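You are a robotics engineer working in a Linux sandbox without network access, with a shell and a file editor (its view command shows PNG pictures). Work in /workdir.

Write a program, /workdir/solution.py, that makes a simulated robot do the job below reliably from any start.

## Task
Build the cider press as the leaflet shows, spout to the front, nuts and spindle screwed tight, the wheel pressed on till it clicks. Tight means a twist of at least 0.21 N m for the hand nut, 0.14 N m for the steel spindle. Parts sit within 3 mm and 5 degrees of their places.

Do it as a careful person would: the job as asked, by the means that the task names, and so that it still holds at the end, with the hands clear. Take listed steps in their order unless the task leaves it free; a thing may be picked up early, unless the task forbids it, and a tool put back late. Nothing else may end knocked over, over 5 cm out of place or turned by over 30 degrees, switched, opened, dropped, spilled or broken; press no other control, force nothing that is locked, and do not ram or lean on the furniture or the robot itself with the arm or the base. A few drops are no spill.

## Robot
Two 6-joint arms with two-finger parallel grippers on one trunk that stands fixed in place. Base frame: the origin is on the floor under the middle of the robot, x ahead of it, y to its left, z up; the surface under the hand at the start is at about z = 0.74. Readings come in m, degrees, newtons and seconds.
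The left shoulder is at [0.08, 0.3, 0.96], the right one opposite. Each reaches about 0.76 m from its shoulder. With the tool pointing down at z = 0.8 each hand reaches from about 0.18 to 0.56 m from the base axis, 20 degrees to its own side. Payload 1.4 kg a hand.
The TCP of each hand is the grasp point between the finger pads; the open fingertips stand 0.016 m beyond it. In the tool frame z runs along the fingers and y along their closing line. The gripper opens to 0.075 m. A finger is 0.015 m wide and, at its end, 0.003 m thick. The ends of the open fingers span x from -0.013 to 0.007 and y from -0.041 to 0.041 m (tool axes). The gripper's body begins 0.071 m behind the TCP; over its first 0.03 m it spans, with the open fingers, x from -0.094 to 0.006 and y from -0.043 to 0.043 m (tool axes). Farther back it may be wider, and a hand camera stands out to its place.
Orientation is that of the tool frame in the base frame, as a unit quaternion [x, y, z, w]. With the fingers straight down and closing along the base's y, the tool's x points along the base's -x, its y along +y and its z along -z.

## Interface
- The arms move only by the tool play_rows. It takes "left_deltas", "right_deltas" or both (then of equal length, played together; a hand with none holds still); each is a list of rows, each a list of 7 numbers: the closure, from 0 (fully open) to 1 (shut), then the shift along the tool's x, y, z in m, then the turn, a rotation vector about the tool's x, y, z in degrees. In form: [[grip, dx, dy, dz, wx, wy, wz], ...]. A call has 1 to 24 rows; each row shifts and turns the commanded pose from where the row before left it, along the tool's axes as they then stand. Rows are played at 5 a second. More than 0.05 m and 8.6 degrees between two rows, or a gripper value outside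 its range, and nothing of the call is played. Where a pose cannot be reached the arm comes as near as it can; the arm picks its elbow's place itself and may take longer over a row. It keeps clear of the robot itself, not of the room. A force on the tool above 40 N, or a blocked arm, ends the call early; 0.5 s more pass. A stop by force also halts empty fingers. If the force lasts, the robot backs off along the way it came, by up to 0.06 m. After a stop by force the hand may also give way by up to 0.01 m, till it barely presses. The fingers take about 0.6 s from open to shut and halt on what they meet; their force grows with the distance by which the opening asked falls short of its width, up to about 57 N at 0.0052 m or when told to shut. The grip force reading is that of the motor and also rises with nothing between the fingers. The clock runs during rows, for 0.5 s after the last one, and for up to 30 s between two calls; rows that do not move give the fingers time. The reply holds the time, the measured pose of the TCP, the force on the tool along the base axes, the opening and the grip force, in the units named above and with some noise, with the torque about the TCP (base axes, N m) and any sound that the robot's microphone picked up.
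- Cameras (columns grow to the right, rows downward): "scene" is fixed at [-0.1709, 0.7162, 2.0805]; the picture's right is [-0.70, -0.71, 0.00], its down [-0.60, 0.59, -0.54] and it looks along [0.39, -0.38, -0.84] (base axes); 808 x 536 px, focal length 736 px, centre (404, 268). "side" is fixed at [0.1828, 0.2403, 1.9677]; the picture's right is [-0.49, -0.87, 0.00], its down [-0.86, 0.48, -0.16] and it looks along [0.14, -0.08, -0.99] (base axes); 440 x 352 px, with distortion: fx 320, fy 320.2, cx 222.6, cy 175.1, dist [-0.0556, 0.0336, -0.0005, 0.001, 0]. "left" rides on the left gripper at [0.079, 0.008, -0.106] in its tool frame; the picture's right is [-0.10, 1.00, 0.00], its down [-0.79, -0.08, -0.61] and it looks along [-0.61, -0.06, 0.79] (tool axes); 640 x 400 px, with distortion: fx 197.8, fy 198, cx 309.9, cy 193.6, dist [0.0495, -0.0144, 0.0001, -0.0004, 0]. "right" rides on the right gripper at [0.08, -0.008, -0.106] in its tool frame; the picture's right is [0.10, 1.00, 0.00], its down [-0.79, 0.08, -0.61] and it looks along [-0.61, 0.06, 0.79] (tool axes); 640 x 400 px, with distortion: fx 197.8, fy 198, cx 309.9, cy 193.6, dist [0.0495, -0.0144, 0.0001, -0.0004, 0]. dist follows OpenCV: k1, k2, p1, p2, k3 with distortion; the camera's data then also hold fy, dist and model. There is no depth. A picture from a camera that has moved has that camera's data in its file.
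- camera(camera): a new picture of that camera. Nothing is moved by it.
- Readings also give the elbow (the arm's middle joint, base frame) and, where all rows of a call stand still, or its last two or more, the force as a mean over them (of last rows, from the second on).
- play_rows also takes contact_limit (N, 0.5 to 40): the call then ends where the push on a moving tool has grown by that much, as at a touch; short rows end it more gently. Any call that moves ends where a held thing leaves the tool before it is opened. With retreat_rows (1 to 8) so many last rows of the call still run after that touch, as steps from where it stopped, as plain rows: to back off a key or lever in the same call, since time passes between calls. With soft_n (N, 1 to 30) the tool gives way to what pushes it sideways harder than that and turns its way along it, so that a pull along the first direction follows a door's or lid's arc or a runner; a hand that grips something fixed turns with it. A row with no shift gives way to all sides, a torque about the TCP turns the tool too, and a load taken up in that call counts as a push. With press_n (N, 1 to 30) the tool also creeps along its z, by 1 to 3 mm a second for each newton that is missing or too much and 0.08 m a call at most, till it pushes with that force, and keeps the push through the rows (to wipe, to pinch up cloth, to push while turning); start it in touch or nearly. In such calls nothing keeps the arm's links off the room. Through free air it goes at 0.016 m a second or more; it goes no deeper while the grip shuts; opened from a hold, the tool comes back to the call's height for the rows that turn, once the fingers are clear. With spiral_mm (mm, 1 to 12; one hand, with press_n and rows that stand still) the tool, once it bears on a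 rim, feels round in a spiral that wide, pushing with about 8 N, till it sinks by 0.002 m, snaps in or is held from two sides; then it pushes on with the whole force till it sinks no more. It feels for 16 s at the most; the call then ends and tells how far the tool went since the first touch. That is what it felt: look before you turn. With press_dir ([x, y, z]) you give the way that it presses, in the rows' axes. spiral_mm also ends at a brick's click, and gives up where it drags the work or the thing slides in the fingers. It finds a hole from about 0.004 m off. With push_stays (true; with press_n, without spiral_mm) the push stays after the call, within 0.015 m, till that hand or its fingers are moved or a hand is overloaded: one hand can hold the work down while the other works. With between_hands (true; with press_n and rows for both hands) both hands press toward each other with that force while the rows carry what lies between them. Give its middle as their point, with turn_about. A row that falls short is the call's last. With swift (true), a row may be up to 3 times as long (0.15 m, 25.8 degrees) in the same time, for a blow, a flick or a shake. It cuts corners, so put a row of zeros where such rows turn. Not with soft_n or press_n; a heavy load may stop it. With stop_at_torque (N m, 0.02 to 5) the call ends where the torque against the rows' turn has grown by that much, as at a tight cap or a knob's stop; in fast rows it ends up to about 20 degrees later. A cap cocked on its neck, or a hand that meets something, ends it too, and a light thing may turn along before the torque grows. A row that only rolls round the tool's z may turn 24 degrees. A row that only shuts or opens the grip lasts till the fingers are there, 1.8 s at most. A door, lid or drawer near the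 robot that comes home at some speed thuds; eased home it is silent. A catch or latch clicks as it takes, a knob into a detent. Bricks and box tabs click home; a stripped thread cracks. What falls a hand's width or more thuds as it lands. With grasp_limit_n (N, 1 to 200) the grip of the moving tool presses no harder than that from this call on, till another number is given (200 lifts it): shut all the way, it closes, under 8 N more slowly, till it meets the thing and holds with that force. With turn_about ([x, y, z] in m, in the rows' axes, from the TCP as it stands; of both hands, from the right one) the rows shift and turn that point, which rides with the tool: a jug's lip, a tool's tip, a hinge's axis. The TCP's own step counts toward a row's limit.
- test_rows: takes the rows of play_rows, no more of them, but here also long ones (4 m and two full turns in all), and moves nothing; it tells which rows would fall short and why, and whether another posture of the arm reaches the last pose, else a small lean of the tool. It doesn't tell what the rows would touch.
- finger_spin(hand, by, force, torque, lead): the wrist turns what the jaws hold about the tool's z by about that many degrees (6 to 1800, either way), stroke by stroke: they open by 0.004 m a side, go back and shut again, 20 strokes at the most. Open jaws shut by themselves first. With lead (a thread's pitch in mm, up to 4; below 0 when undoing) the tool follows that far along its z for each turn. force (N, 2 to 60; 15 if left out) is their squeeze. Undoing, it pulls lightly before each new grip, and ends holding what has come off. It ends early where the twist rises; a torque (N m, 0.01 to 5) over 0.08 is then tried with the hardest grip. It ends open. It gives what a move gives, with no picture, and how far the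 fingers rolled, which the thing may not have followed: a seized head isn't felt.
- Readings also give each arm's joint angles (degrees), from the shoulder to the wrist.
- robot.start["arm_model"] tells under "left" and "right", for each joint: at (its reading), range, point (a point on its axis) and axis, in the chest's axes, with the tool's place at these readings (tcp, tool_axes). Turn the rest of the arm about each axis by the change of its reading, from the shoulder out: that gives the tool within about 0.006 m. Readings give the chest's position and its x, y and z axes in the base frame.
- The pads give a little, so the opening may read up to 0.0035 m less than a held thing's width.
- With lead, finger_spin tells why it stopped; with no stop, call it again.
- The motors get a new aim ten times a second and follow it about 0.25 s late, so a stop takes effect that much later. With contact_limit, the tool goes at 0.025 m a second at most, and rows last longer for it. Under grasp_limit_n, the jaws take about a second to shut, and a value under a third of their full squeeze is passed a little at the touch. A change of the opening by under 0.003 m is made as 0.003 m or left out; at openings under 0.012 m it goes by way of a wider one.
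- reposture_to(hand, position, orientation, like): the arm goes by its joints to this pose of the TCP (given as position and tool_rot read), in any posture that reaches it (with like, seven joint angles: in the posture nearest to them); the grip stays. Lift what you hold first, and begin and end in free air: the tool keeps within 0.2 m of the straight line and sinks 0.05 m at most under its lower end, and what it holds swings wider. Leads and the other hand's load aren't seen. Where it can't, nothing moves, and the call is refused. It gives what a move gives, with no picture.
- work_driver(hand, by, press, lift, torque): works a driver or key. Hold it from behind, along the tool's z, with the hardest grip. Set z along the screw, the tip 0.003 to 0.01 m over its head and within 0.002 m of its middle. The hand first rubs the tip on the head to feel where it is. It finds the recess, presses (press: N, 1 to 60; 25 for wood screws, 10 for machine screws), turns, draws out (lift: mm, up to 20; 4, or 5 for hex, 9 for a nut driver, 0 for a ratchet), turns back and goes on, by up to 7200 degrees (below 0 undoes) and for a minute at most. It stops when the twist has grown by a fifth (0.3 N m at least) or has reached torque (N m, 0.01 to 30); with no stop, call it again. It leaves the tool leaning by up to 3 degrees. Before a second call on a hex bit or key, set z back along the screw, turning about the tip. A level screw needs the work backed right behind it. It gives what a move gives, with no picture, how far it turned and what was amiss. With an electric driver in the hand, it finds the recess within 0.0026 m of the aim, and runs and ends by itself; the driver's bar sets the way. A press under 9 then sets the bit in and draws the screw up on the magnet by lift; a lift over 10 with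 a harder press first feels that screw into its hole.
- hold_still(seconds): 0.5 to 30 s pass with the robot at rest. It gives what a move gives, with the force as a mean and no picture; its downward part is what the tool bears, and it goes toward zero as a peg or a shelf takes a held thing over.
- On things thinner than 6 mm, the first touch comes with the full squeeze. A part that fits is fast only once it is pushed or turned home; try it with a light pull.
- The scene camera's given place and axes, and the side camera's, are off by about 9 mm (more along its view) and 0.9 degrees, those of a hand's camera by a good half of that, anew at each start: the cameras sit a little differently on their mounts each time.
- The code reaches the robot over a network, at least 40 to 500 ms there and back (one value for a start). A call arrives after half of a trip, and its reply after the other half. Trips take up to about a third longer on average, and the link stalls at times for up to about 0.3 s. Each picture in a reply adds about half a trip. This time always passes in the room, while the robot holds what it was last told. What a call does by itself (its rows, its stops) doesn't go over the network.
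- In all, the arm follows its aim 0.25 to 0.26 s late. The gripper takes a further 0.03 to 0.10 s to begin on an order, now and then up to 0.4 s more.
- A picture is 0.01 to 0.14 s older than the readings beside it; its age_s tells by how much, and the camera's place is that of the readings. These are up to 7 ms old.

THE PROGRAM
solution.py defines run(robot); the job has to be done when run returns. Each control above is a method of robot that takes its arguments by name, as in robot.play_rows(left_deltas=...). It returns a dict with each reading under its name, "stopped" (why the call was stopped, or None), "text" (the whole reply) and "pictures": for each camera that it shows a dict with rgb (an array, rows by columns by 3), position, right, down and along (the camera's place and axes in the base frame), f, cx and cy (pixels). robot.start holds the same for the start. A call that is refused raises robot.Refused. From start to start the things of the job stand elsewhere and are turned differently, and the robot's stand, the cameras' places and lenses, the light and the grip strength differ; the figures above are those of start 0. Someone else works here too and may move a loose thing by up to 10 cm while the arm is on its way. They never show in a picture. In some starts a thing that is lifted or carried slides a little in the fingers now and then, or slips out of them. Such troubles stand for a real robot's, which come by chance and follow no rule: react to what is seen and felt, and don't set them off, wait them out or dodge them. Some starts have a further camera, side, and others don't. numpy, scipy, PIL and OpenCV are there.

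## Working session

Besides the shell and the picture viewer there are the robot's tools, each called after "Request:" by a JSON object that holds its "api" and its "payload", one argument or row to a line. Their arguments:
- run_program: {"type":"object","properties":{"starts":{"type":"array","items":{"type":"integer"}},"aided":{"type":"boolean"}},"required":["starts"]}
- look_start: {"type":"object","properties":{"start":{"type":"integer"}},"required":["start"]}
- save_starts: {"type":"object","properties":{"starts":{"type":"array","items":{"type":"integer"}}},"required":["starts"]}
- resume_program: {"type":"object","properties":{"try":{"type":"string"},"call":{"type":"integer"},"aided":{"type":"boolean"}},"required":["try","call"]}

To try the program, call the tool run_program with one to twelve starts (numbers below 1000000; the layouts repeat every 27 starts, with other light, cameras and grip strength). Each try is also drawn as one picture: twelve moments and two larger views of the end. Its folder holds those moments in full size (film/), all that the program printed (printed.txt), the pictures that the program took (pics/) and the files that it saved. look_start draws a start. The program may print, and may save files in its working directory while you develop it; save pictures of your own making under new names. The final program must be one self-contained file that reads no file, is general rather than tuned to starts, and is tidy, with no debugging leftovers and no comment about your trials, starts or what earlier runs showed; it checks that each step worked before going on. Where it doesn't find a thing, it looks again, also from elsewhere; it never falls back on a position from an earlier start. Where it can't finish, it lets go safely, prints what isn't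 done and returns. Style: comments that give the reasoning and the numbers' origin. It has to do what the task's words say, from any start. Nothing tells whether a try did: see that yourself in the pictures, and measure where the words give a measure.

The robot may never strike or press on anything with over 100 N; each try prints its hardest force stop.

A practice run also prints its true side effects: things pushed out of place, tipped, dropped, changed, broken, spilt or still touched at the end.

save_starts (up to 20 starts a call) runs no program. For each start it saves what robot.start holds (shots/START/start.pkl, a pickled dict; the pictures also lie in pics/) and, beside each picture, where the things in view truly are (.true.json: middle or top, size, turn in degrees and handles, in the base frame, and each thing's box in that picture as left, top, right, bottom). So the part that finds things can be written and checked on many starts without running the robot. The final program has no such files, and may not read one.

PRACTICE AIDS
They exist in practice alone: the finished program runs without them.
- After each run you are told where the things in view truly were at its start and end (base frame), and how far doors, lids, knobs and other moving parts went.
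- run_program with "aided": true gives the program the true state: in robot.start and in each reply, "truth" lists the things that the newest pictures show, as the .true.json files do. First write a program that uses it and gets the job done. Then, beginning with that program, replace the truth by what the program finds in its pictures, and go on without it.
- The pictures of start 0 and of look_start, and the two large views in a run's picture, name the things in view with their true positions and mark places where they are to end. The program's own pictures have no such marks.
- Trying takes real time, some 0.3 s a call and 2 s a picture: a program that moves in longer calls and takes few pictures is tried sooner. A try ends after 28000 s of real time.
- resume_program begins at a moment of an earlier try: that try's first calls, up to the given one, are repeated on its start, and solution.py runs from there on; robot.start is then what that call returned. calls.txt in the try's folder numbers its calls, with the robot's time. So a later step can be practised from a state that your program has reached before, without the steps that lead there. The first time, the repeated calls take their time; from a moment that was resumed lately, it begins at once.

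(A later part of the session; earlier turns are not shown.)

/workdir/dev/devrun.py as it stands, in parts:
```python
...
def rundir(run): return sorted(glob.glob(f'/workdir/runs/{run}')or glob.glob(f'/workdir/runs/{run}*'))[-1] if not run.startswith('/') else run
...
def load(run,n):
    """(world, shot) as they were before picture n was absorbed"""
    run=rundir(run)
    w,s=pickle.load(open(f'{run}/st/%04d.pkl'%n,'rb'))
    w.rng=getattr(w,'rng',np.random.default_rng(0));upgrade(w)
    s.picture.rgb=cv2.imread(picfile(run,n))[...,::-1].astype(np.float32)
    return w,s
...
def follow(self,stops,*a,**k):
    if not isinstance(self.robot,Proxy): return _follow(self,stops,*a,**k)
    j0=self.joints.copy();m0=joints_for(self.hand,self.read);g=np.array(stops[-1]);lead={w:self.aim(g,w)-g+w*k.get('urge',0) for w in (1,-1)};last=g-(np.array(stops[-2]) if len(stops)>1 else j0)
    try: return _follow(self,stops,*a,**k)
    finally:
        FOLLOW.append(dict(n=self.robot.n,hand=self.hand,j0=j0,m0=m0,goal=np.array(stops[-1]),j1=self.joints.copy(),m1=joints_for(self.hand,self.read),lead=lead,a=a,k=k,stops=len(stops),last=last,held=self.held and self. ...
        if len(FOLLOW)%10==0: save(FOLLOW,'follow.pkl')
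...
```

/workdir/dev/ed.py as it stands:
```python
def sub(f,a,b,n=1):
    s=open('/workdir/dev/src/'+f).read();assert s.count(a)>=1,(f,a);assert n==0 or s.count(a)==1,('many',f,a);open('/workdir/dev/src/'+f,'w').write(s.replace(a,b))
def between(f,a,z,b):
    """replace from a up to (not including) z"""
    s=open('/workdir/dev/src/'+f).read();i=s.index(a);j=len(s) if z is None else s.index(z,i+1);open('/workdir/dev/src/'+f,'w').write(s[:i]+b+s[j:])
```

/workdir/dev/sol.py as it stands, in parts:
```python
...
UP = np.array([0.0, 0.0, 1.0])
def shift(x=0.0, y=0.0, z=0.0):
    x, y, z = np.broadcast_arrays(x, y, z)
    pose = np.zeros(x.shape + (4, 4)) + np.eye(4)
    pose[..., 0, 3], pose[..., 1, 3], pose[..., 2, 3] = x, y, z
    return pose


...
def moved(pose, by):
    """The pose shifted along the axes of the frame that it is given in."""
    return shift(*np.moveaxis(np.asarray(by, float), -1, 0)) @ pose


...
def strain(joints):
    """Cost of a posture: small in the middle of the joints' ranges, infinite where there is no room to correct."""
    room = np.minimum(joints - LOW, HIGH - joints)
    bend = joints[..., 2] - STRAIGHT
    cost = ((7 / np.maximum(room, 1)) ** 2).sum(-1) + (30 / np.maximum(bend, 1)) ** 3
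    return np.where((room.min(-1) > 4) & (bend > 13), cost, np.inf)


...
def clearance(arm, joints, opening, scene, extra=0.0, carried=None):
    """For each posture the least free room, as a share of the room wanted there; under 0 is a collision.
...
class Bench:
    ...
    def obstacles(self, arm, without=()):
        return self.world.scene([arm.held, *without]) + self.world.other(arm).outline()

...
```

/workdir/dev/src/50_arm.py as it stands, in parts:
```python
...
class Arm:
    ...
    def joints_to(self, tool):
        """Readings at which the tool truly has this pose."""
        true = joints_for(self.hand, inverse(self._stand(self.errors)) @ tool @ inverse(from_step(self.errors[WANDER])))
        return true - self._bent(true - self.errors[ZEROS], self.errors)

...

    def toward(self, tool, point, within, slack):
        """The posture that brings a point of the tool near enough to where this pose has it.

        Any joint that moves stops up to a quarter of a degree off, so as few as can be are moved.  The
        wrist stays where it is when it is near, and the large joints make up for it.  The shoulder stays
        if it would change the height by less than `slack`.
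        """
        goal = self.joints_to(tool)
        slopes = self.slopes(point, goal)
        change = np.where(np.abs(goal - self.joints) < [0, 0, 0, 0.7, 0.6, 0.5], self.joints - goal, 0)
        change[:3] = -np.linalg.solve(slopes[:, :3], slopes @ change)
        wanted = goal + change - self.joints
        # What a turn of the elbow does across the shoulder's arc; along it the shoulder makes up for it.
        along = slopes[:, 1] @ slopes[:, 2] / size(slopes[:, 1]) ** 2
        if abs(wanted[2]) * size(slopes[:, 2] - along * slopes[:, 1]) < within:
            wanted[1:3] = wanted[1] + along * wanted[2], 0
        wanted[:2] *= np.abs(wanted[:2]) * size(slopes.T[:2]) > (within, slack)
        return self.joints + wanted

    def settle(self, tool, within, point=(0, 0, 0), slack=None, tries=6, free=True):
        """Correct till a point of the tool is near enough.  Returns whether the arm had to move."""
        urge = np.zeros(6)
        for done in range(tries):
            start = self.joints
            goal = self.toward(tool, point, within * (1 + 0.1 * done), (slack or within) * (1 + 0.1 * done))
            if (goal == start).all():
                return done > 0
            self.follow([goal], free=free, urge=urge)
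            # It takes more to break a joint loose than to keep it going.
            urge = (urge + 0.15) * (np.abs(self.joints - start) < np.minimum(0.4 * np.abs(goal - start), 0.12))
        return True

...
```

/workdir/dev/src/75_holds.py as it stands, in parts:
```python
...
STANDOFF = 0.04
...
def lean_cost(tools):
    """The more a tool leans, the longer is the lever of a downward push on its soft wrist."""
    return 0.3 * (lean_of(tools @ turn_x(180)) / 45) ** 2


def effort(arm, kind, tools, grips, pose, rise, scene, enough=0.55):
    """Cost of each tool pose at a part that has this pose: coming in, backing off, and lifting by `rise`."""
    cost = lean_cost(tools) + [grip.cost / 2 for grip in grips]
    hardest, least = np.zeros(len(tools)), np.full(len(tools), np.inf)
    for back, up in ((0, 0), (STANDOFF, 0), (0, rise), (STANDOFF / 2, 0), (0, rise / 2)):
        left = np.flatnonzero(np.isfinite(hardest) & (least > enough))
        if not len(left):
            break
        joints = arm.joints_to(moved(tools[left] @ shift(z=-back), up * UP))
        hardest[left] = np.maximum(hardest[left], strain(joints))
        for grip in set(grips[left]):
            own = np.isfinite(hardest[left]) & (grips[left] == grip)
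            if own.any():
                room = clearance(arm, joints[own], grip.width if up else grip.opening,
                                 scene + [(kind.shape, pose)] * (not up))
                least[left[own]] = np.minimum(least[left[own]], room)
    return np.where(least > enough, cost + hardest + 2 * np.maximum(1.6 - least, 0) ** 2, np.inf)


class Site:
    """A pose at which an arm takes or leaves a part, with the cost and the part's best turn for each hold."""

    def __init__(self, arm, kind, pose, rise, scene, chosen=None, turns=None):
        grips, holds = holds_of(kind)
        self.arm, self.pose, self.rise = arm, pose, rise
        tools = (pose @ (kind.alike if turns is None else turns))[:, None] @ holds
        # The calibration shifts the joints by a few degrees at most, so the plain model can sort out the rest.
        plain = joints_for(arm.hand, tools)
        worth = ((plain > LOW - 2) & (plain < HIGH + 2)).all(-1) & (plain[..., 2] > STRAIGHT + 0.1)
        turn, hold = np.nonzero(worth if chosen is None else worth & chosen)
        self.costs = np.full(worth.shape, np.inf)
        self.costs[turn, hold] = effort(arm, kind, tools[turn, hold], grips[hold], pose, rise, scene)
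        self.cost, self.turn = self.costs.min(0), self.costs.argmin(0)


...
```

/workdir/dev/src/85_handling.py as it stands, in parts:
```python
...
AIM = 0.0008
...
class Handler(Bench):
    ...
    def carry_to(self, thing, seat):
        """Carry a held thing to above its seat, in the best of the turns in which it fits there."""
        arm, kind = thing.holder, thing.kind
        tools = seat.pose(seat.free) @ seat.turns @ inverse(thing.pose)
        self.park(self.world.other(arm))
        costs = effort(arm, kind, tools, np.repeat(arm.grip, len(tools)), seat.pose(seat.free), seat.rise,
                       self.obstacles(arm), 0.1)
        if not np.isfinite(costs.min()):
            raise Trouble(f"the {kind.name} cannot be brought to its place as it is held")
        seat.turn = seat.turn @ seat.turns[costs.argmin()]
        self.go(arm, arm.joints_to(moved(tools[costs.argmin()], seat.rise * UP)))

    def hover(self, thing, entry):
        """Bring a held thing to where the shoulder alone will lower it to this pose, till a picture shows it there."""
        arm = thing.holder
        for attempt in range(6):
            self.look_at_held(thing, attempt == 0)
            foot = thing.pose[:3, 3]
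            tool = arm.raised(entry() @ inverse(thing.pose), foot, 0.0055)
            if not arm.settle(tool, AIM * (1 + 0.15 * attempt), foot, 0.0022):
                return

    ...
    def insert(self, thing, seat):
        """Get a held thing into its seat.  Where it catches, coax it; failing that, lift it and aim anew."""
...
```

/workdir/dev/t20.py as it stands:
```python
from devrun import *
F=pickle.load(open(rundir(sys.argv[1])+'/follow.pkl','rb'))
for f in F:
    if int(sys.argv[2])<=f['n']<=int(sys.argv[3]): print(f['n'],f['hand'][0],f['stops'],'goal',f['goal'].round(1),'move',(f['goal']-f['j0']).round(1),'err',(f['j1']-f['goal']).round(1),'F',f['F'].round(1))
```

```bash
cd /workdir/dev; python t20.py 036_start133 340 372
```

```text
341 r 3 goal [49.6 63.6 49.9  1.2 43.6 25.1] move [ 56.4  32.3 -55.3 -35.6 113.6 112.2] err [-0.1 -0.3  0.2  0.1 -0.2 -0.1] F [ 0.1 -1.5  0.4]
343 r 1 goal [49.1 65.9 45.8  5.  42.3 26.3] move [-0.4  2.5 -4.3  3.7 -1.1  1.3] err [-0.  -0.3  0.  -0.3  0.1  0.1] F [-0.4 -1.5 -1.1]
344 r 1 goal [49.  65.6 46.2  4.6 42.4 26.4] move [0.  0.  0.4 0.  0.  0. ] err [-0.  -0.1 -0.1 -0.7  0.1 -0.1] F [1.2 0.4 0.1]
345 r 1 goal [49.1 66.  45.7  5.  42.4 26.3] move [ 0.1  0.4 -0.4  1.   0.   0. ] err [-0.  -0.1 -0.4 -0.1  0.1  0.1] F [0.1 2.1 0.9]
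346 r 1 goal [49.1 65.9 45.8  4.8 42.5 26.3] move [0.  0.  0.5 0.  0.  0. ] err [ 0.  -0.2  0.1 -0.9  0.2 -0. ] F [-0.2 -0.7 -1.6]
347 r 1 goal [49.1 65.7 46.   5.  42.7 26.3] move [0. 0. 0. 1. 0. 0.] err [-0.1 -0.  -0.  -1.  -0.  -0. ] F [ 0.3  0.8 -0.9]
348 r 1 goal [49.2 65.7 46.   5.  42.7 26.3] move [0.1 0.  0.  1.  0.  0. ] err [-0.1 -0.   0.  -1.  -0.  -0.1] F [ 0.6  1.1 -0.4]
350 r 1 goal [48.9 66.4 44.6  5.9 42.  26.2] move [-0.2  0.8 -1.4  1.9 -0.7  0. ] err [ 0.1 -0.4 -0.  -0.1 -0.2 -0.1] F [0.7 0.5 0.4]
351 r 1 goal [48.9 66.5 44.6  5.8 41.8 26.1] move [-0.1  0.4  0.   0.   0.   0. ] err [ 0.1 -0.5  0.3 -0.1  0.   0. ] F [-0.8 -0.9  0.4]
352 r 1 goal [49.  66.3 44.9  5.7 41.8 26.1] move [0.  0.3 0.  0.  0.  0. ] err [ 0.1 -0.2 -0.2  0.1  0.1  0.1] F [-0.3  1.2  1. ]
353 r 1 goal [48.9 66.4 44.6  5.8 42.  26.2] move [-0.1  0.4  0.   0.   0.   0. ] err [ 0.2 -0.4  0.1 -0.1  0.   0. ] F [-0.8  0.1  0.9]
354 r 1 goal [48.9 66.4 44.7  5.7 42.  26.2] move [-0.2  0.4  0.   0.   0.   0. ] err [ 0.  -0.4  0.2 -0.1 -0.  -0. ] F [-1.2 -0.6 -0.8]
355 r 1 goal [49.  66.3 44.9  5.6 41.9 26.2] move [0.  0.3 0.  0.  0.  0. ] err [-0.  -0.3 -0.1  0.  -0.  -0. ] F [-2.1 -2.1 -0.7]
357 r 1 goal [48.9 66.7 43.9  6.7 41.9 26.8] move [ 0.   0.7 -0.9  1.1  0.   0.5] err [ 0.2  0.2 -0.8 -0.3  0.1 -0.3] F [-1.1 -0.2 -0.1]
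358 r 1 goal [49.  66.8 44.1  6.4 42.1 26.4] move [-0.1  0.   1.   0.   0.   0. ] err [-0.  -0.1 -0.5 -1.   0.2 -0. ] F [0.7 0.5 0.6]
359 r 1 goal [49.  66.8 43.7  6.7 42.2 26.4] move [0.  0.  0.  1.4 0.  0. ] err [-0.  -0.  -0.  -1.4 -0.1 -0.1] F [2.7 1.6 0.6]
360 r 1 goal [48.9 66.7 43.7  6.7 42.2 26.3] move [0.  0.  0.  1.4 0.  0. ] err [ 0.1  0.1 -0.3 -1.1  0.1  0. ] F [ 0.6  1.1 -0.2]
361 r 1 goal [49.  66.8 43.4  6.7 42.2 26.3] move [0.  0.  0.  1.1 0.  0. ] err [-0.  0. -0. -1.  0.  0.] F [2.9 1.  0.2]
362 r 1 goal [49.  66.8 43.4  6.7 42.3 26.3] move [0. 0. 0. 1. 0. 0.] err [-0.1 -0.1  0.3 -1.1 -0.1  0. ] F [-0.5 -1.4  0.1]
364 r 1 goal [49.  67.1 43.1  7.1 42.2 26.4] move [ 0.1  0.4 -0.6  1.5  0.   0. ] err [-0.1  0.3 -1.3  0.5 -0.1  0. ] F [1.1 2.  1.8]
365 r 1 goal [48.9 67.4 42.5  7.6 42.1 26.4] move [0.  0.  0.8 0.  0.  0. ] err [ 0.1 -0.2 -0.3 -0.3 -0.  -0. ] F [-0.8 -0.8 -0.9]
366 r 1 goal [49.  67.2 42.9  7.3 42.1 26.4] move [0.  0.  0.6 0.  0.  0. ] err [-0.  -0.  -0.6  0.   0.   0. ] F [-0.3 -1.1 -0.7]
367 r 1 goal [49.  67.1 42.9  7.3 42.1 26.4] move [0.  0.  0.6 0.  0.  0. ] err [-0.   0.1 -0.6 -0.2  0.1 -0. ] F [-0.5  0.9  1.5]
368 r 1 goal [49.  67.2 43.   7.2 42.3 26.4] move [0.  0.  0.8 0.  0.  0. ] err [ 0.1 -0.2 -0.2 -0.7  0.1 -0.1] F [0.2 1.9 1.3]
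369 r 1 goal [49.1 67.  42.8  7.1 42.4 26.3] move [0.  0.  0.  0.7 0.  0. ] err [-0.1 -0.2  0.4 -0.9  0.   0. ] F [-0.1 -1.1  0.4]
371 r 1 goal [48.9 67.1 42.7  7.8 41.6 27. ] move [-0.1  0.3 -0.5  1.6 -0.8  0.6] err [ 0.1 -0.  -0.1 -0.8  0.7 -0.2] F [2.  3.  0.9]
372 r 1 goal [49.  67.  42.6  7.8 41.6 26.7] move [ 0.   0.   0.   0.8 -0.7  0. ] err [ 0.  -0.1  0.3 -1.   0.6 -0.1] F [ 0.1 -0.3 -0.6]
```

```bash
cd /workdir/dev; cat > t31.py <<'E'
from devrun import *
F=pickle.load(open(rundir(sys.argv[1])+'/follow.pkl','rb'))
for f in F:
    if int(sys.argv[2])<=f['n']<=int(sys.argv[3]):
        L=f['lead'];print(f['n'],f['hand'][0],' | '.join('J%d %.2f mv %.2f err %.2f lead %.2f/%.2f'%(j+1,f['j0'][j],(f['goal']-f['j0'])[j],(f['j1']-f['goal'])[j],L[-1][j],L[1][j]) for j in (1,2,3)))
E
python t31.py 036_start133 336 388; grep -n "" ../runs/036_start133/log.txt | sed -n '/#340/,/#39[0-9]/p' | cut -c1-170 | head -40; sed -n 340,350p ../runs/036_start133/calls.txt
```

```text
336 r J2 35.44 mv 0.16 err -0.18 lead -1.75/1.17 | J3 107.36 mv -0.48 err 0.18 lead -0.81/0.59 | J4 30.09 mv 0.92 err -0.26 lead -0.57/0.74
338 r J2 35.38 mv -4.05 err 0.05 lead -1.81/1.09 | J3 107.07 mv -2.00 err 0.18 lead -0.99/0.56 | J4 30.76 mv 6.00 err 0.04 lead -0.60/0.83
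341 r J2 31.38 mv 32.25 err -0.25 lead -2.59/1.37 | J3 105.26 mv -55.32 err 0.17 lead -1.20/0.69 | J4 36.80 mv -35.64 err 0.13 lead -1.27/0.80
343 r J2 63.39 mv 2.53 err -0.31 lead -2.55/1.51 | J3 50.11 mv -4.34 err 0.05 lead -1.18/0.78 | J4 1.29 mv 3.67 err -0.34 lead -1.40/0.63
344 r J2 65.61 mv 0.00 err -0.06 lead -2.52/1.59 | J3 45.81 mv 0.38 err -0.08 lead -1.18/0.78 | J4 4.62 mv 0.00 err -0.67 lead -1.36/0.76
345 r J2 65.55 mv 0.42 err -0.11 lead -2.53/1.59 | J3 46.11 mv -0.42 err -0.40 lead -1.17/0.81 | J4 3.95 mv 1.01 err -0.12 lead -1.36/0.75
346 r J2 65.86 mv 0.00 err -0.19 lead -2.52/1.61 | J3 45.30 mv 0.53 err 0.13 lead -1.06/0.84 | J4 4.84 mv 0.00 err -0.87 lead -1.35/0.79
347 r J2 65.67 mv 0.00 err -0.02 lead -2.52/1.60 | J3 45.96 mv 0.00 err -0.00 lead -1.07/0.80 | J4 3.97 mv 0.99 err -0.98 lead -1.35/0.78
348 r J2 65.65 mv 0.00 err -0.01 lead -2.52/1.60 | J3 45.96 mv 0.00 err 0.03 lead -1.08/0.80 | J4 3.98 mv 0.98 err -1.00 lead -1.50/0.93
350 r J2 65.64 mv 0.78 err -0.39 lead -2.53/1.59 | J3 45.99 mv -1.42 err -0.00 lead -1.08/0.80 | J4 3.96 mv 1.94 err -0.14 lead -1.36/0.78
351 r J2 66.03 mv 0.42 err -0.52 lead -2.51/1.69 | J3 44.57 mv 0.00 err 0.28 lead -1.08/0.80 | J4 5.76 mv 0.00 err -0.06 lead -1.35/0.81
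352 r J2 65.93 mv 0.35 err -0.21 lead -2.66/1.83 | J3 44.85 mv 0.00 err -0.25 lead -1.08/0.80 | J4 5.71 mv 0.00 err 0.09 lead -1.35/0.81
353 r J2 66.06 mv 0.37 err -0.42 lead -2.49/1.76 | J3 44.61 mv 0.00 err 0.13 lead -1.08/0.80 | J4 5.79 mv 0.00 err -0.07 lead -1.35/0.80
354 r J2 66.01 mv 0.36 err -0.43 lead -2.64/1.90 | J3 44.74 mv 0.00 err 0.17 lead -1.08/0.80 | J4 5.72 mv 0.00 err -0.12 lead -1.35/0.80
355 r J2 65.93 mv 0.34 err -0.28 lead -2.79/2.04 | J3 44.91 mv 0.00 err -0.10 lead -1.09/0.80 | J4 5.59 mv 0.00 err 0.04 lead -1.35/0.80
357 r J2 66.00 mv 0.67 err 0.16 lead -2.50/1.74 | J3 44.81 mv -0.87 err -0.78 lead -1.09/0.80 | J4 5.63 mv 1.06 err -0.33 lead -1.35/0.79
358 r J2 66.83 mv 0.00 err -0.07 lead -2.52/1.68 | J3 43.16 mv 0.95 err -0.46 lead -0.94/0.86 | J4 6.36 mv 0.00 err -1.05 lead -1.32/0.88
359 r J2 66.77 mv 0.00 err -0.03 lead -2.52/1.67 | J3 43.65 mv 0.00 err -0.00 lead -0.91/0.98 | J4 5.32 mv 1.37 err -1.38 lead -1.33/0.87
360 r J2 66.74 mv 0.00 err 0.10 lead -2.53/1.66 | J3 43.65 mv 0.00 err -0.26 lead -0.92/0.97 | J4 5.31 mv 1.38 err -1.08 lead -1.43/1.16
361 r J2 66.83 mv 0.00 err 0.01 lead -2.53/1.65 | J3 43.39 mv 0.00 err -0.04 lead -0.93/0.96 | J4 5.61 mv 1.08 err -1.03 lead -1.24/1.12
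362 r J2 66.84 mv 0.00 err -0.14 lead -2.53/1.64 | J3 43.36 mv 0.00 err 0.28 lead -0.94/0.96 | J4 5.66 mv 1.03 err -1.08 lead -1.36/1.37
364 r J2 66.70 mv 0.39 err 0.29 lead -2.54/1.64 | J3 43.63 mv -0.57 err -1.27 lead -0.95/0.95 | J4 5.61 mv 1.53 err 0.46 lead -1.18/1.31
365 r J2 67.38 mv 0.00 err -0.21 lead -2.56/1.55 | J3 41.79 mv 0.76 err -0.25 lead -0.82/0.99 | J4 7.60 mv 0.00 err -0.30 lead -1.22/1.20
366 r J2 67.17 mv 0.00 err -0.02 lead -2.56/1.55 | J3 42.30 mv 0.61 err -0.61 lead -0.81/1.04 | J4 7.31 mv 0.00 err 0.03 lead -1.23/1.18
367 r J2 67.15 mv 0.00 err 0.07 lead -2.56/1.55 | J3 42.30 mv 0.56 err -0.64 lead -0.97/1.18 | J4 7.34 mv 0.00 err -0.17 lead -1.24/1.17
368 r J2 67.22 mv 0.00 err -0.18 lead -2.56/1.55 | J3 42.22 mv 0.79 err -0.19 lead -1.13/1.33 | J4 7.17 mv 0.00 err -0.74 lead -1.24/1.15
369 r J2 67.04 mv 0.00 err -0.21 lead -2.56/1.54 | J3 42.82 mv 0.00 err 0.41 lead -0.80/1.13 | J4 6.43 mv 0.71 err -0.90 lead -1.25/1.14
371 r J2 66.83 mv 0.26 err -0.05 lead -2.57/1.54 | J3 43.22 mv -0.51 err -0.13 lead -0.82/1.12 | J4 6.24 mv 1.56 err -0.82 lead -1.26/1.13
372 r J2 67.05 mv 0.00 err -0.14 lead -2.56/1.55 | J3 42.59 mv 0.00 err 0.28 lead -0.81/1.10 | J4 6.98 mv 0.82 err -0.96 lead -1.22/1.24
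373 r J2 66.91 mv 0.00 err -0.00 lead -2.56/1.55 | J3 42.87 mv 0.00 err -0.10 lead -0.83/1.08 | J4 6.84 mv 0.96 err -0.77 lead -1.23/1.22
374 r J2 66.90 mv 0.00 err -0.21 lead -2.56/1.54 | J3 42.77 mv 0.00 err 0.40 lead -0.84/1.06 | J4 7.03 mv 0.77 err -0.85 lead -1.19/1.33
375 r J2 66.69 mv 0.00 err 0.10 lead -2.56/1.54 | J3 43.17 mv 0.00 err -0.35 lead -0.85/1.05 | J4 6.95 mv 0.85 err -0.44 lead -1.35/1.46
376 r J2 66.79 mv 0.38 err 0.08 lead -2.57/1.54 | J3 42.82 mv 0.00 err -0.77 lead -0.87/1.04 | J4 7.36 mv 0.00 err 0.12 lead -1.17/1.41
378 r J2 67.26 mv 0.40 err -0.63 lead -2.58/1.52 | J3 42.05 mv 0.00 err 0.55 lead -0.88/1.03 | J4 7.48 mv 0.00 err -0.37 lead -1.17/1.39
379 r J2 67.02 mv 0.63 err -0.05 lead -2.58/1.52 | J3 42.61 mv -0.87 err -0.66 lead -0.88/1.02 | J4 7.10 mv 1.04 err 0.41 lead -1.18/1.38
380 r J2 67.60 mv 0.38 err -0.30 lead -2.58/1.53 | J3 41.08 mv 0.00 err -0.09 lead -0.76/1.06 | J4 8.55 mv 0.00 err 0.01 lead -1.23/1.26
381 r J2 67.68 mv 0.36 err -0.40 lead -2.73/1.68 | J3 40.99 mv 0.00 err 0.11 lead -0.77/1.06 | J4 8.56 mv 0.00 err -0.08 lead -1.23/1.25
382 r J2 67.64 mv 0.35 err -0.37 lead -2.88/1.83 | J3 41.11 mv 0.00 err 0.14 lead -0.78/1.05 | J4 8.48 mv 0.00 err -0.42 lead -1.24/1.24
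383 r J2 67.61 mv 0.40 err -0.58 lead -3.03/1.98 | J3 41.25 mv 0.00 err 0.43 lead -0.79/1.04 | J4 8.06 mv 0.00 err -0.25 lead -1.25/1.23
384 r J2 67.43 mv 0.82 err -0.38 lead -2.58/1.53 | J3 41.68 mv -0.00 err -0.89 lead -0.80/1.03 | J4 7.81 mv 0.00 err 0.56 lead -1.25/1.22
385 r J2 67.87 mv 0.36 err -0.71 lead -2.58/1.53 | J3 40.79 mv 1.73 err 0.12 lead -0.81/1.02 | J4 8.38 mv -1.66 err -1.68 lead -1.26/1.20
386 r J2 67.52 mv -1.12 err -1.43 lead -2.56/1.51 | J3 42.64 mv 6.12 err 0.78 lead -0.84/1.00 | J4 5.04 mv -4.93 err -2.02 lead -1.28/1.17
340 652.5 s play_rows
341 652.9 s camera
342 655.2 s play_rows
343 656.9 s play_rows
344 658.8 s play_rows
345 660.8 s play_rows
346 662.5 s play_rows
347 664.5 s play_rows
348 664.9 s camera
349 666.9 s play_rows
350 668.7 s play_rows
```

```bash
cd /workdir/dev; cp -r src src_old9; cat > /tmp/e1.py <<'E'
import sys;sys.path.insert(0,'/workdir/dev')
from ed import *
between('75_holds.py','def effort(','class Site:','''def effort(arm, kind, tools, grips, pose, rise, scene, enough=0.15):
    """Cost of each tool pose at a part that has this pose: coming in, backing off, shutting, and lifting by `rise`."""
    cost = lean_cost(tools) + [grip.cost / 2 for grip in grips]
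    hardest, least = np.zeros(len(tools)), np.full(len(tools), np.inf)
    for back, up, shut in ((0, 0, False), (0, 0, True), (STANDOFF, 0, False), (0, rise, True),
                           (STANDOFF / 2, 0, False), (0, rise / 2, True)):
        left = np.flatnonzero(np.isfinite(hardest) & (least > enough))
        if not len(left):
            break
        joints = arm.joints_to(moved(tools[left] @ shift(z=-back), up * UP))
        hardest[left] = np.maximum(hardest[left], strain(joints))
        for grip in set(grips[left]):
            own = np.isfinite(hardest[left]) & (grips[left] == grip)
            if own.any():
                room = clearance(arm, joints[own], grip.width if shut else grip.opening,
                                 scene + [(kind.shape, pose)] * (not shut))
                least[left[own]] = np.minimum(least[left[own]], room)
    cramped = 2 * np.maximum(1.6 - least, 0) ** 2 + 12 * np.maximum(0.6 - least, 0)
    return np.where(least > enough, cost + hardest + cramped, np.inf)


''')
sub('85_handling.py','self.obstacles(arm), 0.1)','self.obstacles(arm), -0.2)')
between('50_arm.py','    def toward(','        goal = self.joints_to(tool)','''    def toward(self, tool, point, within, slack, lenience):
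        """The posture that brings a point of the tool near enough to where this pose has it.

        Any joint that moves stops up to a quarter of a degree off, so as few as can be are moved.  The
        wrist stays where it is when it is near, and the large joints make up for it.  The shoulder stays
        if it would change the height by less than `slack`.  All these limits grow with `lenience`.
        """
        within, slack, near = within * lenience, slack * lenience, np.array([0, 0, 0, 0.7, 0.6, 0.5]) * min(lenience ** 3, 3)
''')
sub('50_arm.py','< [0, 0, 0, 0.7, 0.6, 0.5], self','< near, self')
sub('50_arm.py','tries=6, free=True):','tries=6, free=True, lenience=1.0):')
sub('50_arm.py','within * (1 + 0.1 * done), (slack or within) * (1 + 0.1 * done))','within, slack or within, lenience + 0.1 * done)')
sub('85_handling.py','arm.settle(tool, AIM * (1 + 0.15 * attempt), foot, 0.0022)','arm.settle(tool, AIM, foot, 0.0022, lenience=1 + 0.12 * attempt)')
E
python /tmp/e1.py; python build.py; (python t15.py s $(seq 0 13) > ../tmp/s_a.txt 2>&1 &); timeout 560 python t15.py s $(seq 14 26) > ../tmp/s_b.txt 2>&1; cat ../tmp/s_a.txt ../tmp/s_b.txt | cut -c1-900
```

```text
 0 [0.49 0.1 ]   dstave:1.6 L0 tilt51 2s;   dstave:0.5 L0 tilt27 1s;   dstave:0.7 L0 tilt33 1s;   dstave:0.9 R0 tilt39 2s;   dstave:1.1 R0 tilt36 1s;   dstave:0.5 L0 tilt30 1s;   dstave:0.9 R0 tilt36 1s;   dstave:1.5 R0 tilt36 1s;
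 1 [0.49 0.15]   dstave:2.1 L0 tilt48 2s;   dstave:0.5 L0 tilt27 1s;   dstave:0.5 L0 tilt27 1s;   dstave:1.3 R0 tilt48 2s;   dstave:1.1 R0 tilt45 1s;   dstave:0.4 L0 tilt24 1s;   dstave:1.3 R0 tilt45 1s;   dstave:1.2 L0 tilt36 1s;
 2 [0.6 0.1]   dstave:3.1 L3 tilt51 1s;   dstave:2.7 L1 tilt39 1s;   dstave:0.9 L0 tilt42 1s;   dstave:2.0 R0 tilt51 2s;   dstave:1.6 L0 tilt51 1s;   dstave:1.2 L0 tilt48 1s;   dstave:2.9 R0 tilt48 0s;   dstave:inf by_hand:12.6 R4 L5 tilt51 3s;
 3 [0.49 0.05]   dstave:3.1 R3 tilt48 2s;   dstave:0.7 L0 tilt36 1s;   dstave:1.5 R0 tilt48 2s;   dstave:0.8 R0 tilt33 2s;   dstave:0.9 R0 tilt27 2s;   dstave:0.8 L0 tilt39 1s;   dstave:0.7 R0 tilt30 1s;   dstave:0.8 R0 tilt36 0s;
 4 [0.59 0.05]   dstave:4.6 R3 tilt66 2s;   dstave:4.8 R5 tilt66 1s;   dstave:1.1 L0 tilt51 1s;   dstave:1.9 R0 tilt45 2s;   dstave:3.5 R5 tilt48 1s;   dstave:1.9 L0 tilt51 1s;   dstave:1.9 R0 tilt42 1s;   dstave:inf by_hand:11.5 R4 L5 tilt54 3s;
 5 [0.59 0.  ]   dstave:3.5 R3 tilt60 1s;   dstave:4.6 R5 tilt57 1s;   dstave:1.4 L0 tilt57 1s;   dstave:1.3 R0 tilt39 1s;   dstave:1.5 R0 tilt48 1s;   dstave:3.2 R5 tilt36 1s;   dstave:1.2 R0 tilt39 1s;   dstave:7.4 by_hand:12.2 R1 tilt42 3s;
 6 [0.59 0.1 ]   dstave:3.1 L3 tilt51 1s;   dstave:2.5 L1 tilt39 1s;   dstave:0.9 L0 tilt42 1s;   dstave:2.2 R0 tilt51 1s;   dstave:1.5 L0 tilt48 1s;   dstave:1.2 L0 tilt48 1s;   dstave:2.4 L1 tilt63 1s;   dstave:inf by_hand:11.2 R4 L5 tilt48 2s;
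 7 [0.55 0.15]   dstave:2.7 L3 tilt45 1s;   dstave:0.7 L0 tilt36 1s;   dstave:0.6 L0 tilt30 1s;   dstave:1.4 R0 tilt54 2s;   dstave:1.7 R0 tilt54 1s;   dstave:0.9 L0 tilt39 1s;   dstave:1.6 R0 tilt51 1s;   dstave:3.4 L5 tilt36 1s;
 8 [0.65 0.05]   dstave:7.5 by_hand:11.4 R5 tilt78 6s;   dstave:6.8 R5 tilt72 1s;   dstave:1.4 L0 tilt57 1s;   dstave:2.7 R0 tilt51 1s;   dstave:3.9 R5 tilt54 1s;   dstave:1.3 L0 tilt51 0s;   dstave:3.6 R0 tilt51 1s;   dstave:inf by_hand:11.9 R4 L5 tilt63 2s;
 9 [0.55 0.1 ]   dstave:3.0 L3 tilt51 1s;   dstave:1.1 L0 tilt36 1s;   dstave:1.1 L0 tilt51 1s;   dstave:1.3 R0 tilt45 2s;   dstave:1.4 R0 tilt48 1s;   dstave:3.2 R5 tilt39 1s;   dstave:1.1 R0 tilt45 1s;   dstave:6.0 R1 tilt42 0s;
 10 [ 0.64 -0.  ]   dstave:4.2 R3 tilt69 2s;   dstave:5.1 R5 tilt66 1s;   dstave:1.7 L0 tilt63 1s;   dstave:1.5 R0 tilt48 2s;   dstave:3.5 R5 tilt48 1s;   dstave:3.4 R5 tilt45 1s;   dstave:2.1 R0 tilt45 1s;   dstave:inf by_hand:13.7 R4 L5 tilt66 2s;
 11 [0.55 0.  ]   dstave:3.0 R3 tilt51 1s;   dstave:4.1 R5 tilt45 1s;   dstave:1.5 R0 tilt48 2s;   dstave:1.0 R0 tilt33 2s;   dstave:1.0 R0 tilt30 1s;
 14 [0.65 0.05]   dstave:4.0 L3 tilt69 1s;   dstave:6.9 R5 tilt72 0s;   dstave:2.1 L0 tilt72 1s;   dstave:3.4 R0 tilt51 1s;   dstave:3.9 R5 tilt54 1s;   dstave:3.6 R5 tilt48 0s;   dstave:2.9 R0 tilt51 1s;   dstave:inf by_hand:12.5 R4 L5 tilt63 2s;
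 15 [0.49 0.05]   dstave:3.1 R3 tilt48 2s;   dstave:0.9 L0 tilt36 1s;   dstave:1.6 R0 tilt48 1s;   dstave:0.9 R0 tilt33 3s;   dstave:0.8 R0 tilt27 2s;   dstave:1.1 L0 tilt48 1s;   dstave:0.8 R0 tilt27 1s;   dstave:0.8 R0 tilt36 1s;
 16 [0.59 0.05]   dstave:4.4 R3 tilt66 1s;   dstave:4.9 R5 tilt63 1s;   dstave:1.5 L0 tilt60 1s;   dstave:1.5 R0 tilt45 1s;   dstave:3.6 R5 tilt48 2s;   dstave:3.3 R5 tilt39 1s;   dstave:1.4 R0 tilt45 1s;   dstave:inf by_hand:11.6 R4 L5 tilt54 2s;
 17 [0.49 0.1 ]   dstave:1.6 L0 tilt51 2s;   dstave:0.5 L0 tilt30 1s;   dstave:0.7 L0 tilt36 1s;   dstave:1.1 R0 tilt39 2s;   dstave:1.0 R0 tilt36 2s;   dstave:0.6 L0 tilt33 1s;   dstave:1.3 R0 tilt33 1s;   dstave:2.8 R0 tilt36 1s;
 18 [0.59 0.15]   dstave:2.9 L3 tilt48 1s;   dstave:2.0 L0 tilt36 1s;   dstave:0.7 L0 tilt36 1s;   dstave:1.0 L0 tilt45 1s;   dstave:1.4 L0 tilt42 1s;   dstave:1.2 L0 tilt48 1s;   dstave:1.2 L0 tilt48 1s;   dstave:6.4 L5 tilt63 0s;
 19 [0.49 0.05]   dstave:3.1 R3 tilt48 1s;   dstave:0.8 L0 tilt36 1s;   dstave:2.0 R0 tilt45 1s;   dstave:0.7 R0 tilt33 2s;   dstave:0.7 R0 tilt30 2s;   dstave:0.7 L0 tilt36 1s;   dstave:0.8 R0 tilt27 1s;   dstave:1.4 R0 tilt30 0s;
 20 [0.55 0.05]   dstave:3.8 R3 tilt57 1s;   dstave:1.2 L0 tilt36 1s;   dstave:2.6 R0 tilt54 1s;   dstave:0.9 R0 tilt42 2s;   dstave:1.1 R0 tilt39 2s;   dstave:1.2 L0 tilt48 1s;   dstave:1.2 R0 tilt36 1s;   dstave:2.4 R1 tilt39 0s;
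 21 [0.59 0.1 ]   dstave:3.2 L3 tilt54 1s;   dstave:2.5 L1 tilt39 1s;   dstave:1.1 L0 tilt51 1s;   dstave:1.1 L0 tilt45 1s;   dstave:1.6 L0 tilt51 1s;   dstave:3.4 R5 tilt45 1s;   dstave:2.8 R0 tilt48 1s;   dstave:inf by_hand:11.3 R4 L5 tilt51 3s;
 22 [0.59 0.1 ]   dstave:3.0 L3 tilt51 1s;   dstave:2.7 L1 tilt39 1s;   dstave:1.1 L0 tilt48 1s;   dstave:1.8 R0 tilt54 2s;   dstave:2.9 R0 tilt57 1s;   dstave:1.6 L0 tilt51 1s;   dstave:1.6 R0 tilt51 1s;   dstave:11.1 by_hand:11.5 L5 tilt69 2s;
 23 [0.59 0.  ]   dstave:3.6 R3 tilt60 1s;   dstave:4.6 R5 tilt57 1s;   dstave:2.6 R0 tilt54 1s;   dstave:1.0 R0 tilt42 1s;   dstave:3.0 R0 tilt42 1s;   dstave:3.2 R5 tilt36 1s;   dstave:1.1 R0 tilt42 1s;   dstave:7.0 by_hand:12.0 R1 tilt42 3s;
 24 [0.49 0.15]   dstave:2.1 L0 tilt48 2s;   dstave:0.5 L0 tilt27 1s;   dstave:0.5 L0 tilt30 1s;   dstave:1.3 R0 tilt48 2s;   dstave:1.2 R0 tilt45 2s;   dstave:0.5 L0 tilt24 1s;   dstave:1.8 R0 tilt42 1s;   dstave:1.7 L0 tilt36 1s;
 25 [0.59 0.2 ]   dstave:2.8 L3 tilt48 1s;   dstave:2.0 L0 tilt36 1s;   dstave:0.8 L0 tilt39 1s;   dstave:1.3 L0 tilt51 1s;   dstave:1.9 L0 tilt42 1s;   dstave:1.4 L0 tilt51 1s;   dstave:2.1 L0 tilt54 0s;   dstave:5.6 L5 tilt57 0s;
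 26 [0.49 0.1 ]   dstave:1.6 L0 tilt51 2s;   dstave:0.5 L0 tilt30 1s;   dstave:0.7 L0 tilt36 1s;   dstave:0.9 R0 tilt39 2s;   dstave:1.1 R0 tilt36 1s;   dstave:0.6 L0 tilt30 1s;   dstave:1.1 R0 tilt33 1s;   dstave:1.2 R0 tilt36 1s;
rss 160
```

```bash
cd /workdir; ls runs/035_start1/; f=runs/035_start1/printed.txt; grep -c '^  #' $f; grep '^  #' $f | awk 'NR>30 && NR%6==0' | cut -c1-200 | head -70
```

```text
calls.txt
film
film.png
follow.pkl
pics
printed.txt
snap
solution.py
st
368
  #56 r cam 1.0mm 0.07° (0.1s) bas99/269
  #10 l cam 0.6mm 0.21° (0.1s) bas99/296
  #29 l cam 0.4mm 0.06° (0.1s) bas100/81
  #50 r cam 0.8mm 0.28° (0.2s) bas98/287
  #68 r cam 0.7mm 0.24° (0.1s) bas100/34
  #23 l cam 0.7mm 0.20° (0.1s) bas99/244
  #43 r cam 0.2mm 0.08° (0.1s) bas99/262
  #62 r cam 0.7mm 0.08° (0.2s) bas99/168
  #81 l cam 0.2mm 0.10° (0.1s) bas95/102
  #102 l cam 0.4mm 0.08° (0.2s) bas100/69 pan*70/282
  #119 l cam 0.5mm 0.09° (0.1s) bas85/97
  #138 l cam 0.0mm 0.01° (0.1s) bas82/62 rin*59/205
  #143 l cam 0.0mm 0.01° (0.1s) bas83/65 rin*58/206
  #160 l cam 1.1mm 0.15° (0.2s) sta*89/148
  #189 l cam 0.7mm 0.10° (0.2s) bas92/98 sta*100/53
  #214 r cam 2.5mm 0.14° (0.2s) bas96/100 sta*97/91
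  #240 l cam 0.7mm 0.19° (0.1s) 
  #262 l cam 1.1mm 0.12° (0.1s) 
  #283 l cam 0.8mm 0.08° (0.2s) bas73/279 sta*78/139
  #306 l cam 0.5mm 0.16° (0.1s) sta*73/121
  #327 l cam 1.3mm 0.16° (0.2s) bas97/112 sta*72/122
  #352 l cam 2.1mm 0.21° (0.2s) sta*77/152
  #365 l cam 0.2mm 0.08° (0.2s) bas98/89
  #389 r cam 0.5mm 0.16° (0.2s) bas98/62 sta*100/50
  #415 r cam 0.5mm 0.13° (0.2s) bas100/125
  #433 r cam 0.3mm 0.17° (0.2s) bas87/240
  #459 r cam 0.7mm 0.04° (0.2s) bas96/65 hoo*84/171
  #499 r cam 0.2mm 0.11° (0.2s) bas95/65
  #524 r cam 1.2mm 0.20° (0.1s) bas92/42 ram*86/154
  #550 l cam 0.3mm 0.16° (0.2s) bas94/109
  #585 l cam 0.4mm 0.14° (0.2s) bas98/122 sta0/8 bea*89/104
  #605 l cam 0.2mm 0.05° (0.1s) 
  #626 l cam 0.7mm 0.13° (0.2s) bas79/63 nut*100/46
  #646 l cam 1.0mm 0.06° (0.2s) bas96/54
  #676 l cam 0.7mm 0.09° (0.2s) bas85/84
  #706 l cam 0.3mm 0.07° (0.2s) bas93/47
  #736 l cam 1.1mm 0.11° (0.2s) bas97/42
  #777 l cam 2.0mm 0.26° (0.2s) bas98/154
  #817 l cam 1.0mm 0.17° (0.2s) bas94/94
  #840 l cam 1.0mm 0.31° (0.2s) bas93/46 nut*100/47
  #858 l cam 1.2mm 0.25° (0.2s) bas85/47
  #889 l cam 0.3mm 0.17° (0.2s) bas92/25
  #919 l cam 0.2mm 0.10° (0.2s) bas75/64
  #949 l cam 0.3mm 0.15° (0.1s) bas93/15
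  #979 l cam 0.3mm 0.13° (0.1s) bas100/38
  #1031 r cam 0.5mm 0.08° (0.1s) 
  #1049 r cam 0.6mm 0.10° (0.1s) 
  #1076 r cam 1.2mm 0.18° (0.2s) bas80/20 spi*90/133
  #1109 l cam 1.3mm 0.22° (0.2s) bas84/117
  #1139 l cam 0.8mm 0.10° (0.2s) bas100/37
  #1169 l cam 0.4mm 0.04° (0.2s) bas100/20
  #1199 l cam 0.1mm 0.09° (0.2s) bas91/24
  #1229 l cam 0.1mm 0.06° (0.2s) bas100/28
  #1259 l cam 1.1mm 0.09° (0.2s) bas96/30 sta0/9
  #1294 l cam 0.5mm 0.20° (0.2s) bas100/54
  #1319 l cam 0.5mm 0.06° (0.2s) bas87/54 sta40/20 whe*99/101
```

```bash
cd /workdir; grep -v '^  #' runs/036_start112/log.txt | cut -c1-150 | sed -n 1,140p | awk 'NR>10' | grep -v '^    down' | head -100
```

```text
    spindle 0.81 70  F [ 0.9 -0.3  0.3] w75.0   
survey base[598  65] rack[ 462 -265] beam[436  51] hoop[ 634 -222] ring[698 436] ram[ 643 -432] wheel[585 590] cup[ 479 -424] nut[389 498] nut[405 228
== snap survey call 70 t 110.1
-- fit 0 pan call 70 t 110.1
    direct pan 0.7 70  F [ 0.9 -0.3  0.3] w75.0   
    take pan left grip 20 tilt 15 at [0.48 0.38 0.75] ([490, 372, 752], -180.0)
    hover 105 [0.0 -0.3 11.8 | 0.3 -0.4 -0.0] F [ 1.1 -0.8 -3. ] w1.5 m90/292  
    look 108 [-1.8 -1.1 0.2 | -0.0 0.1 -0.3] F [-1.8  0.5 -2.1] w1.5 m84/280  
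    look 111 [-1.4 -0.8 0.1 | 0.0 0.2 -0.2] F [-0.6  0.4 -2.2] w1.5 m81/276  
    look 114 [-0.8 0.6 0.4 | 0.1 0.2 -0.1] F [ 0.  -0.6 -2.3] w1.5 m80/280  
    left 117 [-0.8 1.0 -0.2 | -0.1 0.2 -0.0] F [-0.9  1.6 -0.3] w18.6 m81/332  
++ done 0 pan fails 0 at [-0.8 1.0 21.9 | -0.1 0.1 -0.0] truth ([578, 51, 774], -90.0)
== snap s00 call 117 t 190.2
-- fit 1 ring call 117 t 190.2
    direct ring 1.2 117  F [-0.9  1.6 -0.3] w18.6   
    take ring left grip 0 tilt 42 at [0.7  0.44 0.75] ([707, 417, 750], -95.0)
    hover 148 [1.9 -0.1 11.6 | 0.1 -0.3 -0.0] F [ 1.5 -0.5 -1. ] w19.2 m94/253  
    look 151 [-0.6 0.4 2.1 | -0.1 -0.6 0.3] F [ 0.  -0.4 -0.8] w19.2 m84/172  
    look 154 [1.3 -0.5 2.0 | 0.0 -0.4 0.2] F [-0.4  1.2 -1.1] w19.2 m79/202  
    left 157 [0.6 -0.6 -0.6 | 0.2 0.3 -0.1] F [-0.1  0.3  0. ] w30.3 m64/150  
    7:4.0 157  F [-0.1  0.3  0. ] w30.3   
    0:6.1 157  F [-0.1  0.3  0. ] w30.3   
    2:1.4 157  F [-0.1  0.3  0. ] w30.3   
    1:5.3 157  F [-0.1  0.3  0. ] w30.3   
    3:1.8 157  F [-0.1  0.3  0. ] w30.3   
    6:2.2 157  F [-0.1  0.3  0. ] w30.3   
    4:3.7 157  F [-0.1  0.3  0. ] w30.3   
    5:3.4 157  F [-0.1  0.3  0. ] w30.3   
++ done 1 ring fails 0 at [-0.2 0.2 25.4 | 0.3 0.5 -0.1] truth ([595, 50, 776], -135.0)
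== snap s01 call 157 t 262.7
-- fit 2 stave call 157 t 262.7
    direct stave 4.0 157  F [-0.1  0.3  0. ] w30.3   
    take stave left grip 3 tilt 72 at [ 0.43 -0.19  0.8 ] ([418, -197, 798], -86.0)
    hover 193 [-0.1 -1.7 20.0 | -2.1 1.1 0.3] F [-0.7 -0.4 -0.8] w39.0 m96/197  
    look 197 [-0.3 0.4 10.9 | -0.6 -0.2 -0.3] F [-2.  -0.2  0.2] w39.0 m98/156  
    left 200 [-0.1 -0.0 2.0 | -0.6 -1.0 -0.0] F [ 0.1  0.5 -1.3] w46.8 m97/150  
++ done 2 stave fails 0 at [43.8 -42.1 30.0 | -0.5 -0.2 45.4] truth ([638, 9, 820], -135.0)
== snap s02 call 200 t 349.8
-- fit 3 stave call 200 t 349.8
    direct stave inf 200  F [ 0.1  0.5 -1.3] w46.8   
    by_hand inf 200  F [ 0.1  0.5 -1.3] w46.8   
    by_table inf 200  F [ 0.1  0.5 -1.3] w46.8   
While fitting the stave: the stave is out of reach.
== snap t0200 call 200 t 349.8
-- fit 3 stave call 205 t 362.5
    direct stave inf 205  F [ 0.5  0.3 -0.7] w46.8   
    by_hand inf 205  F [ 0.5  0.3 -0.7] w46.8   
    by_table inf 205  F [ 0.5  0.3 -0.7] w46.8   
While fitting the stave: the stave is out of reach.
== snap t0205 call 205 t 362.5
-- fit 3 stave call 210 t 374.3
    direct stave inf 210  F [ 1.1 -0.5 -0.3] w46.8   
    by_hand inf 210  F [ 1.1 -0.5 -0.3] w46.8   
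    by_table inf 210  F [ 1.1 -0.5 -0.3] w46.8   
While fitting the stave: the stave is out of reach.
== snap t0210 call 210 t 374.3
-- fit 3 stave call 215 t 386.4
    direct stave inf 215  F [-1.3 -1.2 -0.6] w46.8   
    by_hand inf 215  F [-1.3 -1.2 -0.6] w46.8   
    by_table inf 215  F [-1.3 -1.2 -0.6] w46.8   
While fitting the stave: the stave is out of reach.
== snap t0215 call 215 t 386.4
-- fit 3 stave call 220 t 398.7
    direct stave inf 220  F [-0.6  0.8  0.2] w46.8   
    by_hand inf 220  F [-0.6  0.8  0.2] w46.8   
    by_table inf 220  F [-0.6  0.8  0.2] w46.8   
While fitting the stave: the stave is out of reach.
== snap t0220 call 220 t 398.7
-- fit 3 stave call 225 t 410.8
    direct stave inf 225  F [-0.6  1.5 -1. ] w46.8   
    by_hand inf 225  F [-0.6  1.5 -1. ] w46.8   
    by_table inf 225  F [-0.6  1.5 -1. ] w46.8   
While fitting the stave: the stave is out of reach.
== snap t0225 call 225 t 410.8
-- fit 3 stave call 230 t 422.9
    direct stave inf 230  F [-1.3  0.2 -1. ] w46.8   
    by_hand inf 230  F [-1.3  0.2 -1. ] w46.8   
    by_table inf 230  F [-1.3  0.2 -1. ] w46.8   
While fitting the stave: the stave is out of reach.
== snap t0230 call 230 t 422.9
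-- fit 3 stave call 235 t 435.3
    direct stave inf 235  F [-0.8  0.  -0.4] w46.8   
    by_hand inf 235  F [-0.8  0.  -0.4] w46.8   
    by_table inf 235  F [-0.8  0.  -0.4] w46.8   
While fitting the stave: the stave is out of reach.
== snap t0235 call 235 t 435.3
-- fit 3 stave call 240 t 448.3
    direct stave inf 240  F [ 0.1 -0.9 -0.4] w46.8   
    by_hand inf 240  F [ 0.1 -0.9 -0.4] w46.8   
    by_table inf 240  F [ 0.1 -0.9 -0.4] w46.8   
While fitting the stave: the stave is out of reach.
== snap t0240 call 240 t 448.3
-- fit 3 stave call 245 t 462.6
    direct stave inf 245  F [-0.3  0.6  0.6] w46.8   
    by_hand inf 245  F [-0.3  0.6  0.6] w46.8   
    by_table inf 245  F [-0.3  0.6  0.6] w46.8   
While fitting the stave: the stave is out of reach.
== snap t0245 call 245 t 462.6
-- fit 3 stave call 248 t 468.9
    direct stave inf 248  F [ 0.1  0.3 -0.4] w46.8   
```

```bash
cd /workdir; cat runs/035_start*/printed.txt runs/036_start*/log.txt | grep '^  #' | grep -oE ' [a-z]{3}\*?[0-9]+/[0-9]+' | awk -F'[/]' '{n=$1; gsub(/[^0-9]/,"",n); k=$1; gsub(/[0-9]/,"",k); if ($2>50 && n+0<30) c[k]++} END{for(k in c) print k,c[k]}'; for f in runs/035_start*/printed.txt runs/036_start*/log.txt; do echo $f $(grep '^  #' $f | grep -oE ' [a-z]{3}[0-9]+/[0-9]+' | awk -F'[/]' '{n=$1; gsub(/[^0-9]/,"",n); k=$1; gsub(/[0-9]/,"",k); if ($2>50 && n+0<30) c[k]++} END{for(k in c) print k,c[k]}'); done; cat dev/ideal.py; sed -n 258,269p dev/src/40_vision.py
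```

```text
 rin 30
 sta 79
 cup 1
 rac 6
 sta* 3
 spi 9
runs/035_start1/printed.txt
runs/035_start13/printed.txt rin 6
runs/035_start15/printed.txt rin 3 sta 1 spi 2
runs/035_start2/printed.txt rin 12 sta 42
runs/035_start7/printed.txt rin 1 spi 7
runs/035_start9/printed.txt rin 6
runs/036_start110/log.txt
runs/036_start112/log.txt
runs/036_start115/log.txt
runs/036_start116/log.txt
runs/036_start117/log.txt
runs/036_start118/log.txt
runs/036_start119/log.txt
runs/036_start121/log.txt
runs/036_start122/log.txt
runs/036_start123/log.txt
runs/036_start124/log.txt
runs/036_start133/log.txt rin 2 sta 36 cup 1 rac 6
"""Ideal worlds from the truth of the 27 layouts, for planner tests."""
from devrun import *
from layouts import layout
class Dummy:
    def __init__(s,n): s.start=pickle.load(open(f'/workdir/shots/{n}/start.pkl','rb'))
def ideal(n,cls=None):
    L=layout(n);b=(cls or Bench)(Dummy(n));w=b.world
    p=np.array(L['juice pan'][0]['centre'][:2])-[0,.0165];B=p+[.105,-.305]
    b.base.pose=shift(*B,TABLE_Z);b.add(PAN,shift(*p,TABLE_Z)@turn_z(-90))
    at=lambda t,dy=0:shift(*t['centre'][:2],TABLE_Z)@turn_z(t['yaw']+dy)
    S=L['oak stave'];c=np.mean([t['centre'][:2] for t in S],0);b.add(FULL_RACK,shift(*c,TABLE_Z)@turn_z(S[0]['yaw']))
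    for k,nm in((BEAM,'cross beam'),(HOOP,'top hoop'),(RING,'slotted ring'),(RAM,'wooden ram'),(NUT,'hand nut')):
        for t in L.get(nm,[]): b.add(k,at(t))
    for t in L.get('steel spindle',[]):
        q=turn_z(t['yaw'])@SPINDLE.rests[0];b.add(SPINDLE,moved(q,np.r_[t['centre'][:2],TABLE_Z]-apply(q,SPINDLE.shape.middle)*[1,1,0]))
    b.add(WHEEL,shift(B[0]-.06,B[1]+.514,TABLE_Z))
    for a in b.arms: a.floor=TABLE_Z;a.joints=np.array([52*SIDE[a.hand],-8,85,55,0,0.])
    return b
            if np.abs(edges.slopes @ self.step).max() < 2:
                break
        # Nothing is learned of a direction whose own points are hardly borne out: a third would be by chance.
        self.support = (worth * found) @ moves ** 2 / (worth @ moves ** 2 + 1e-9)
        vague = root * np.clip(0.5 - self.support, 0, None) * 20
        eased = np.linalg.inv(np.eye(6) + self.firm @ vague @ vague.T)
        self.firm, self.pull = eased @ self.firm, eased @ self.pull

    def gain(self, cov, tie, error):
        """Kalman gain for `pull`, where `tie` turns the filter's numbers into the step and `error` is the picture's own."""
        eased = np.linalg.inv(np.eye(6) + self.firm @ error)
        return cov @ tie.T @ np.linalg.inv(np.eye(6) + eased @ self.firm @ tie @ cov @ tie.T) @ eased
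```

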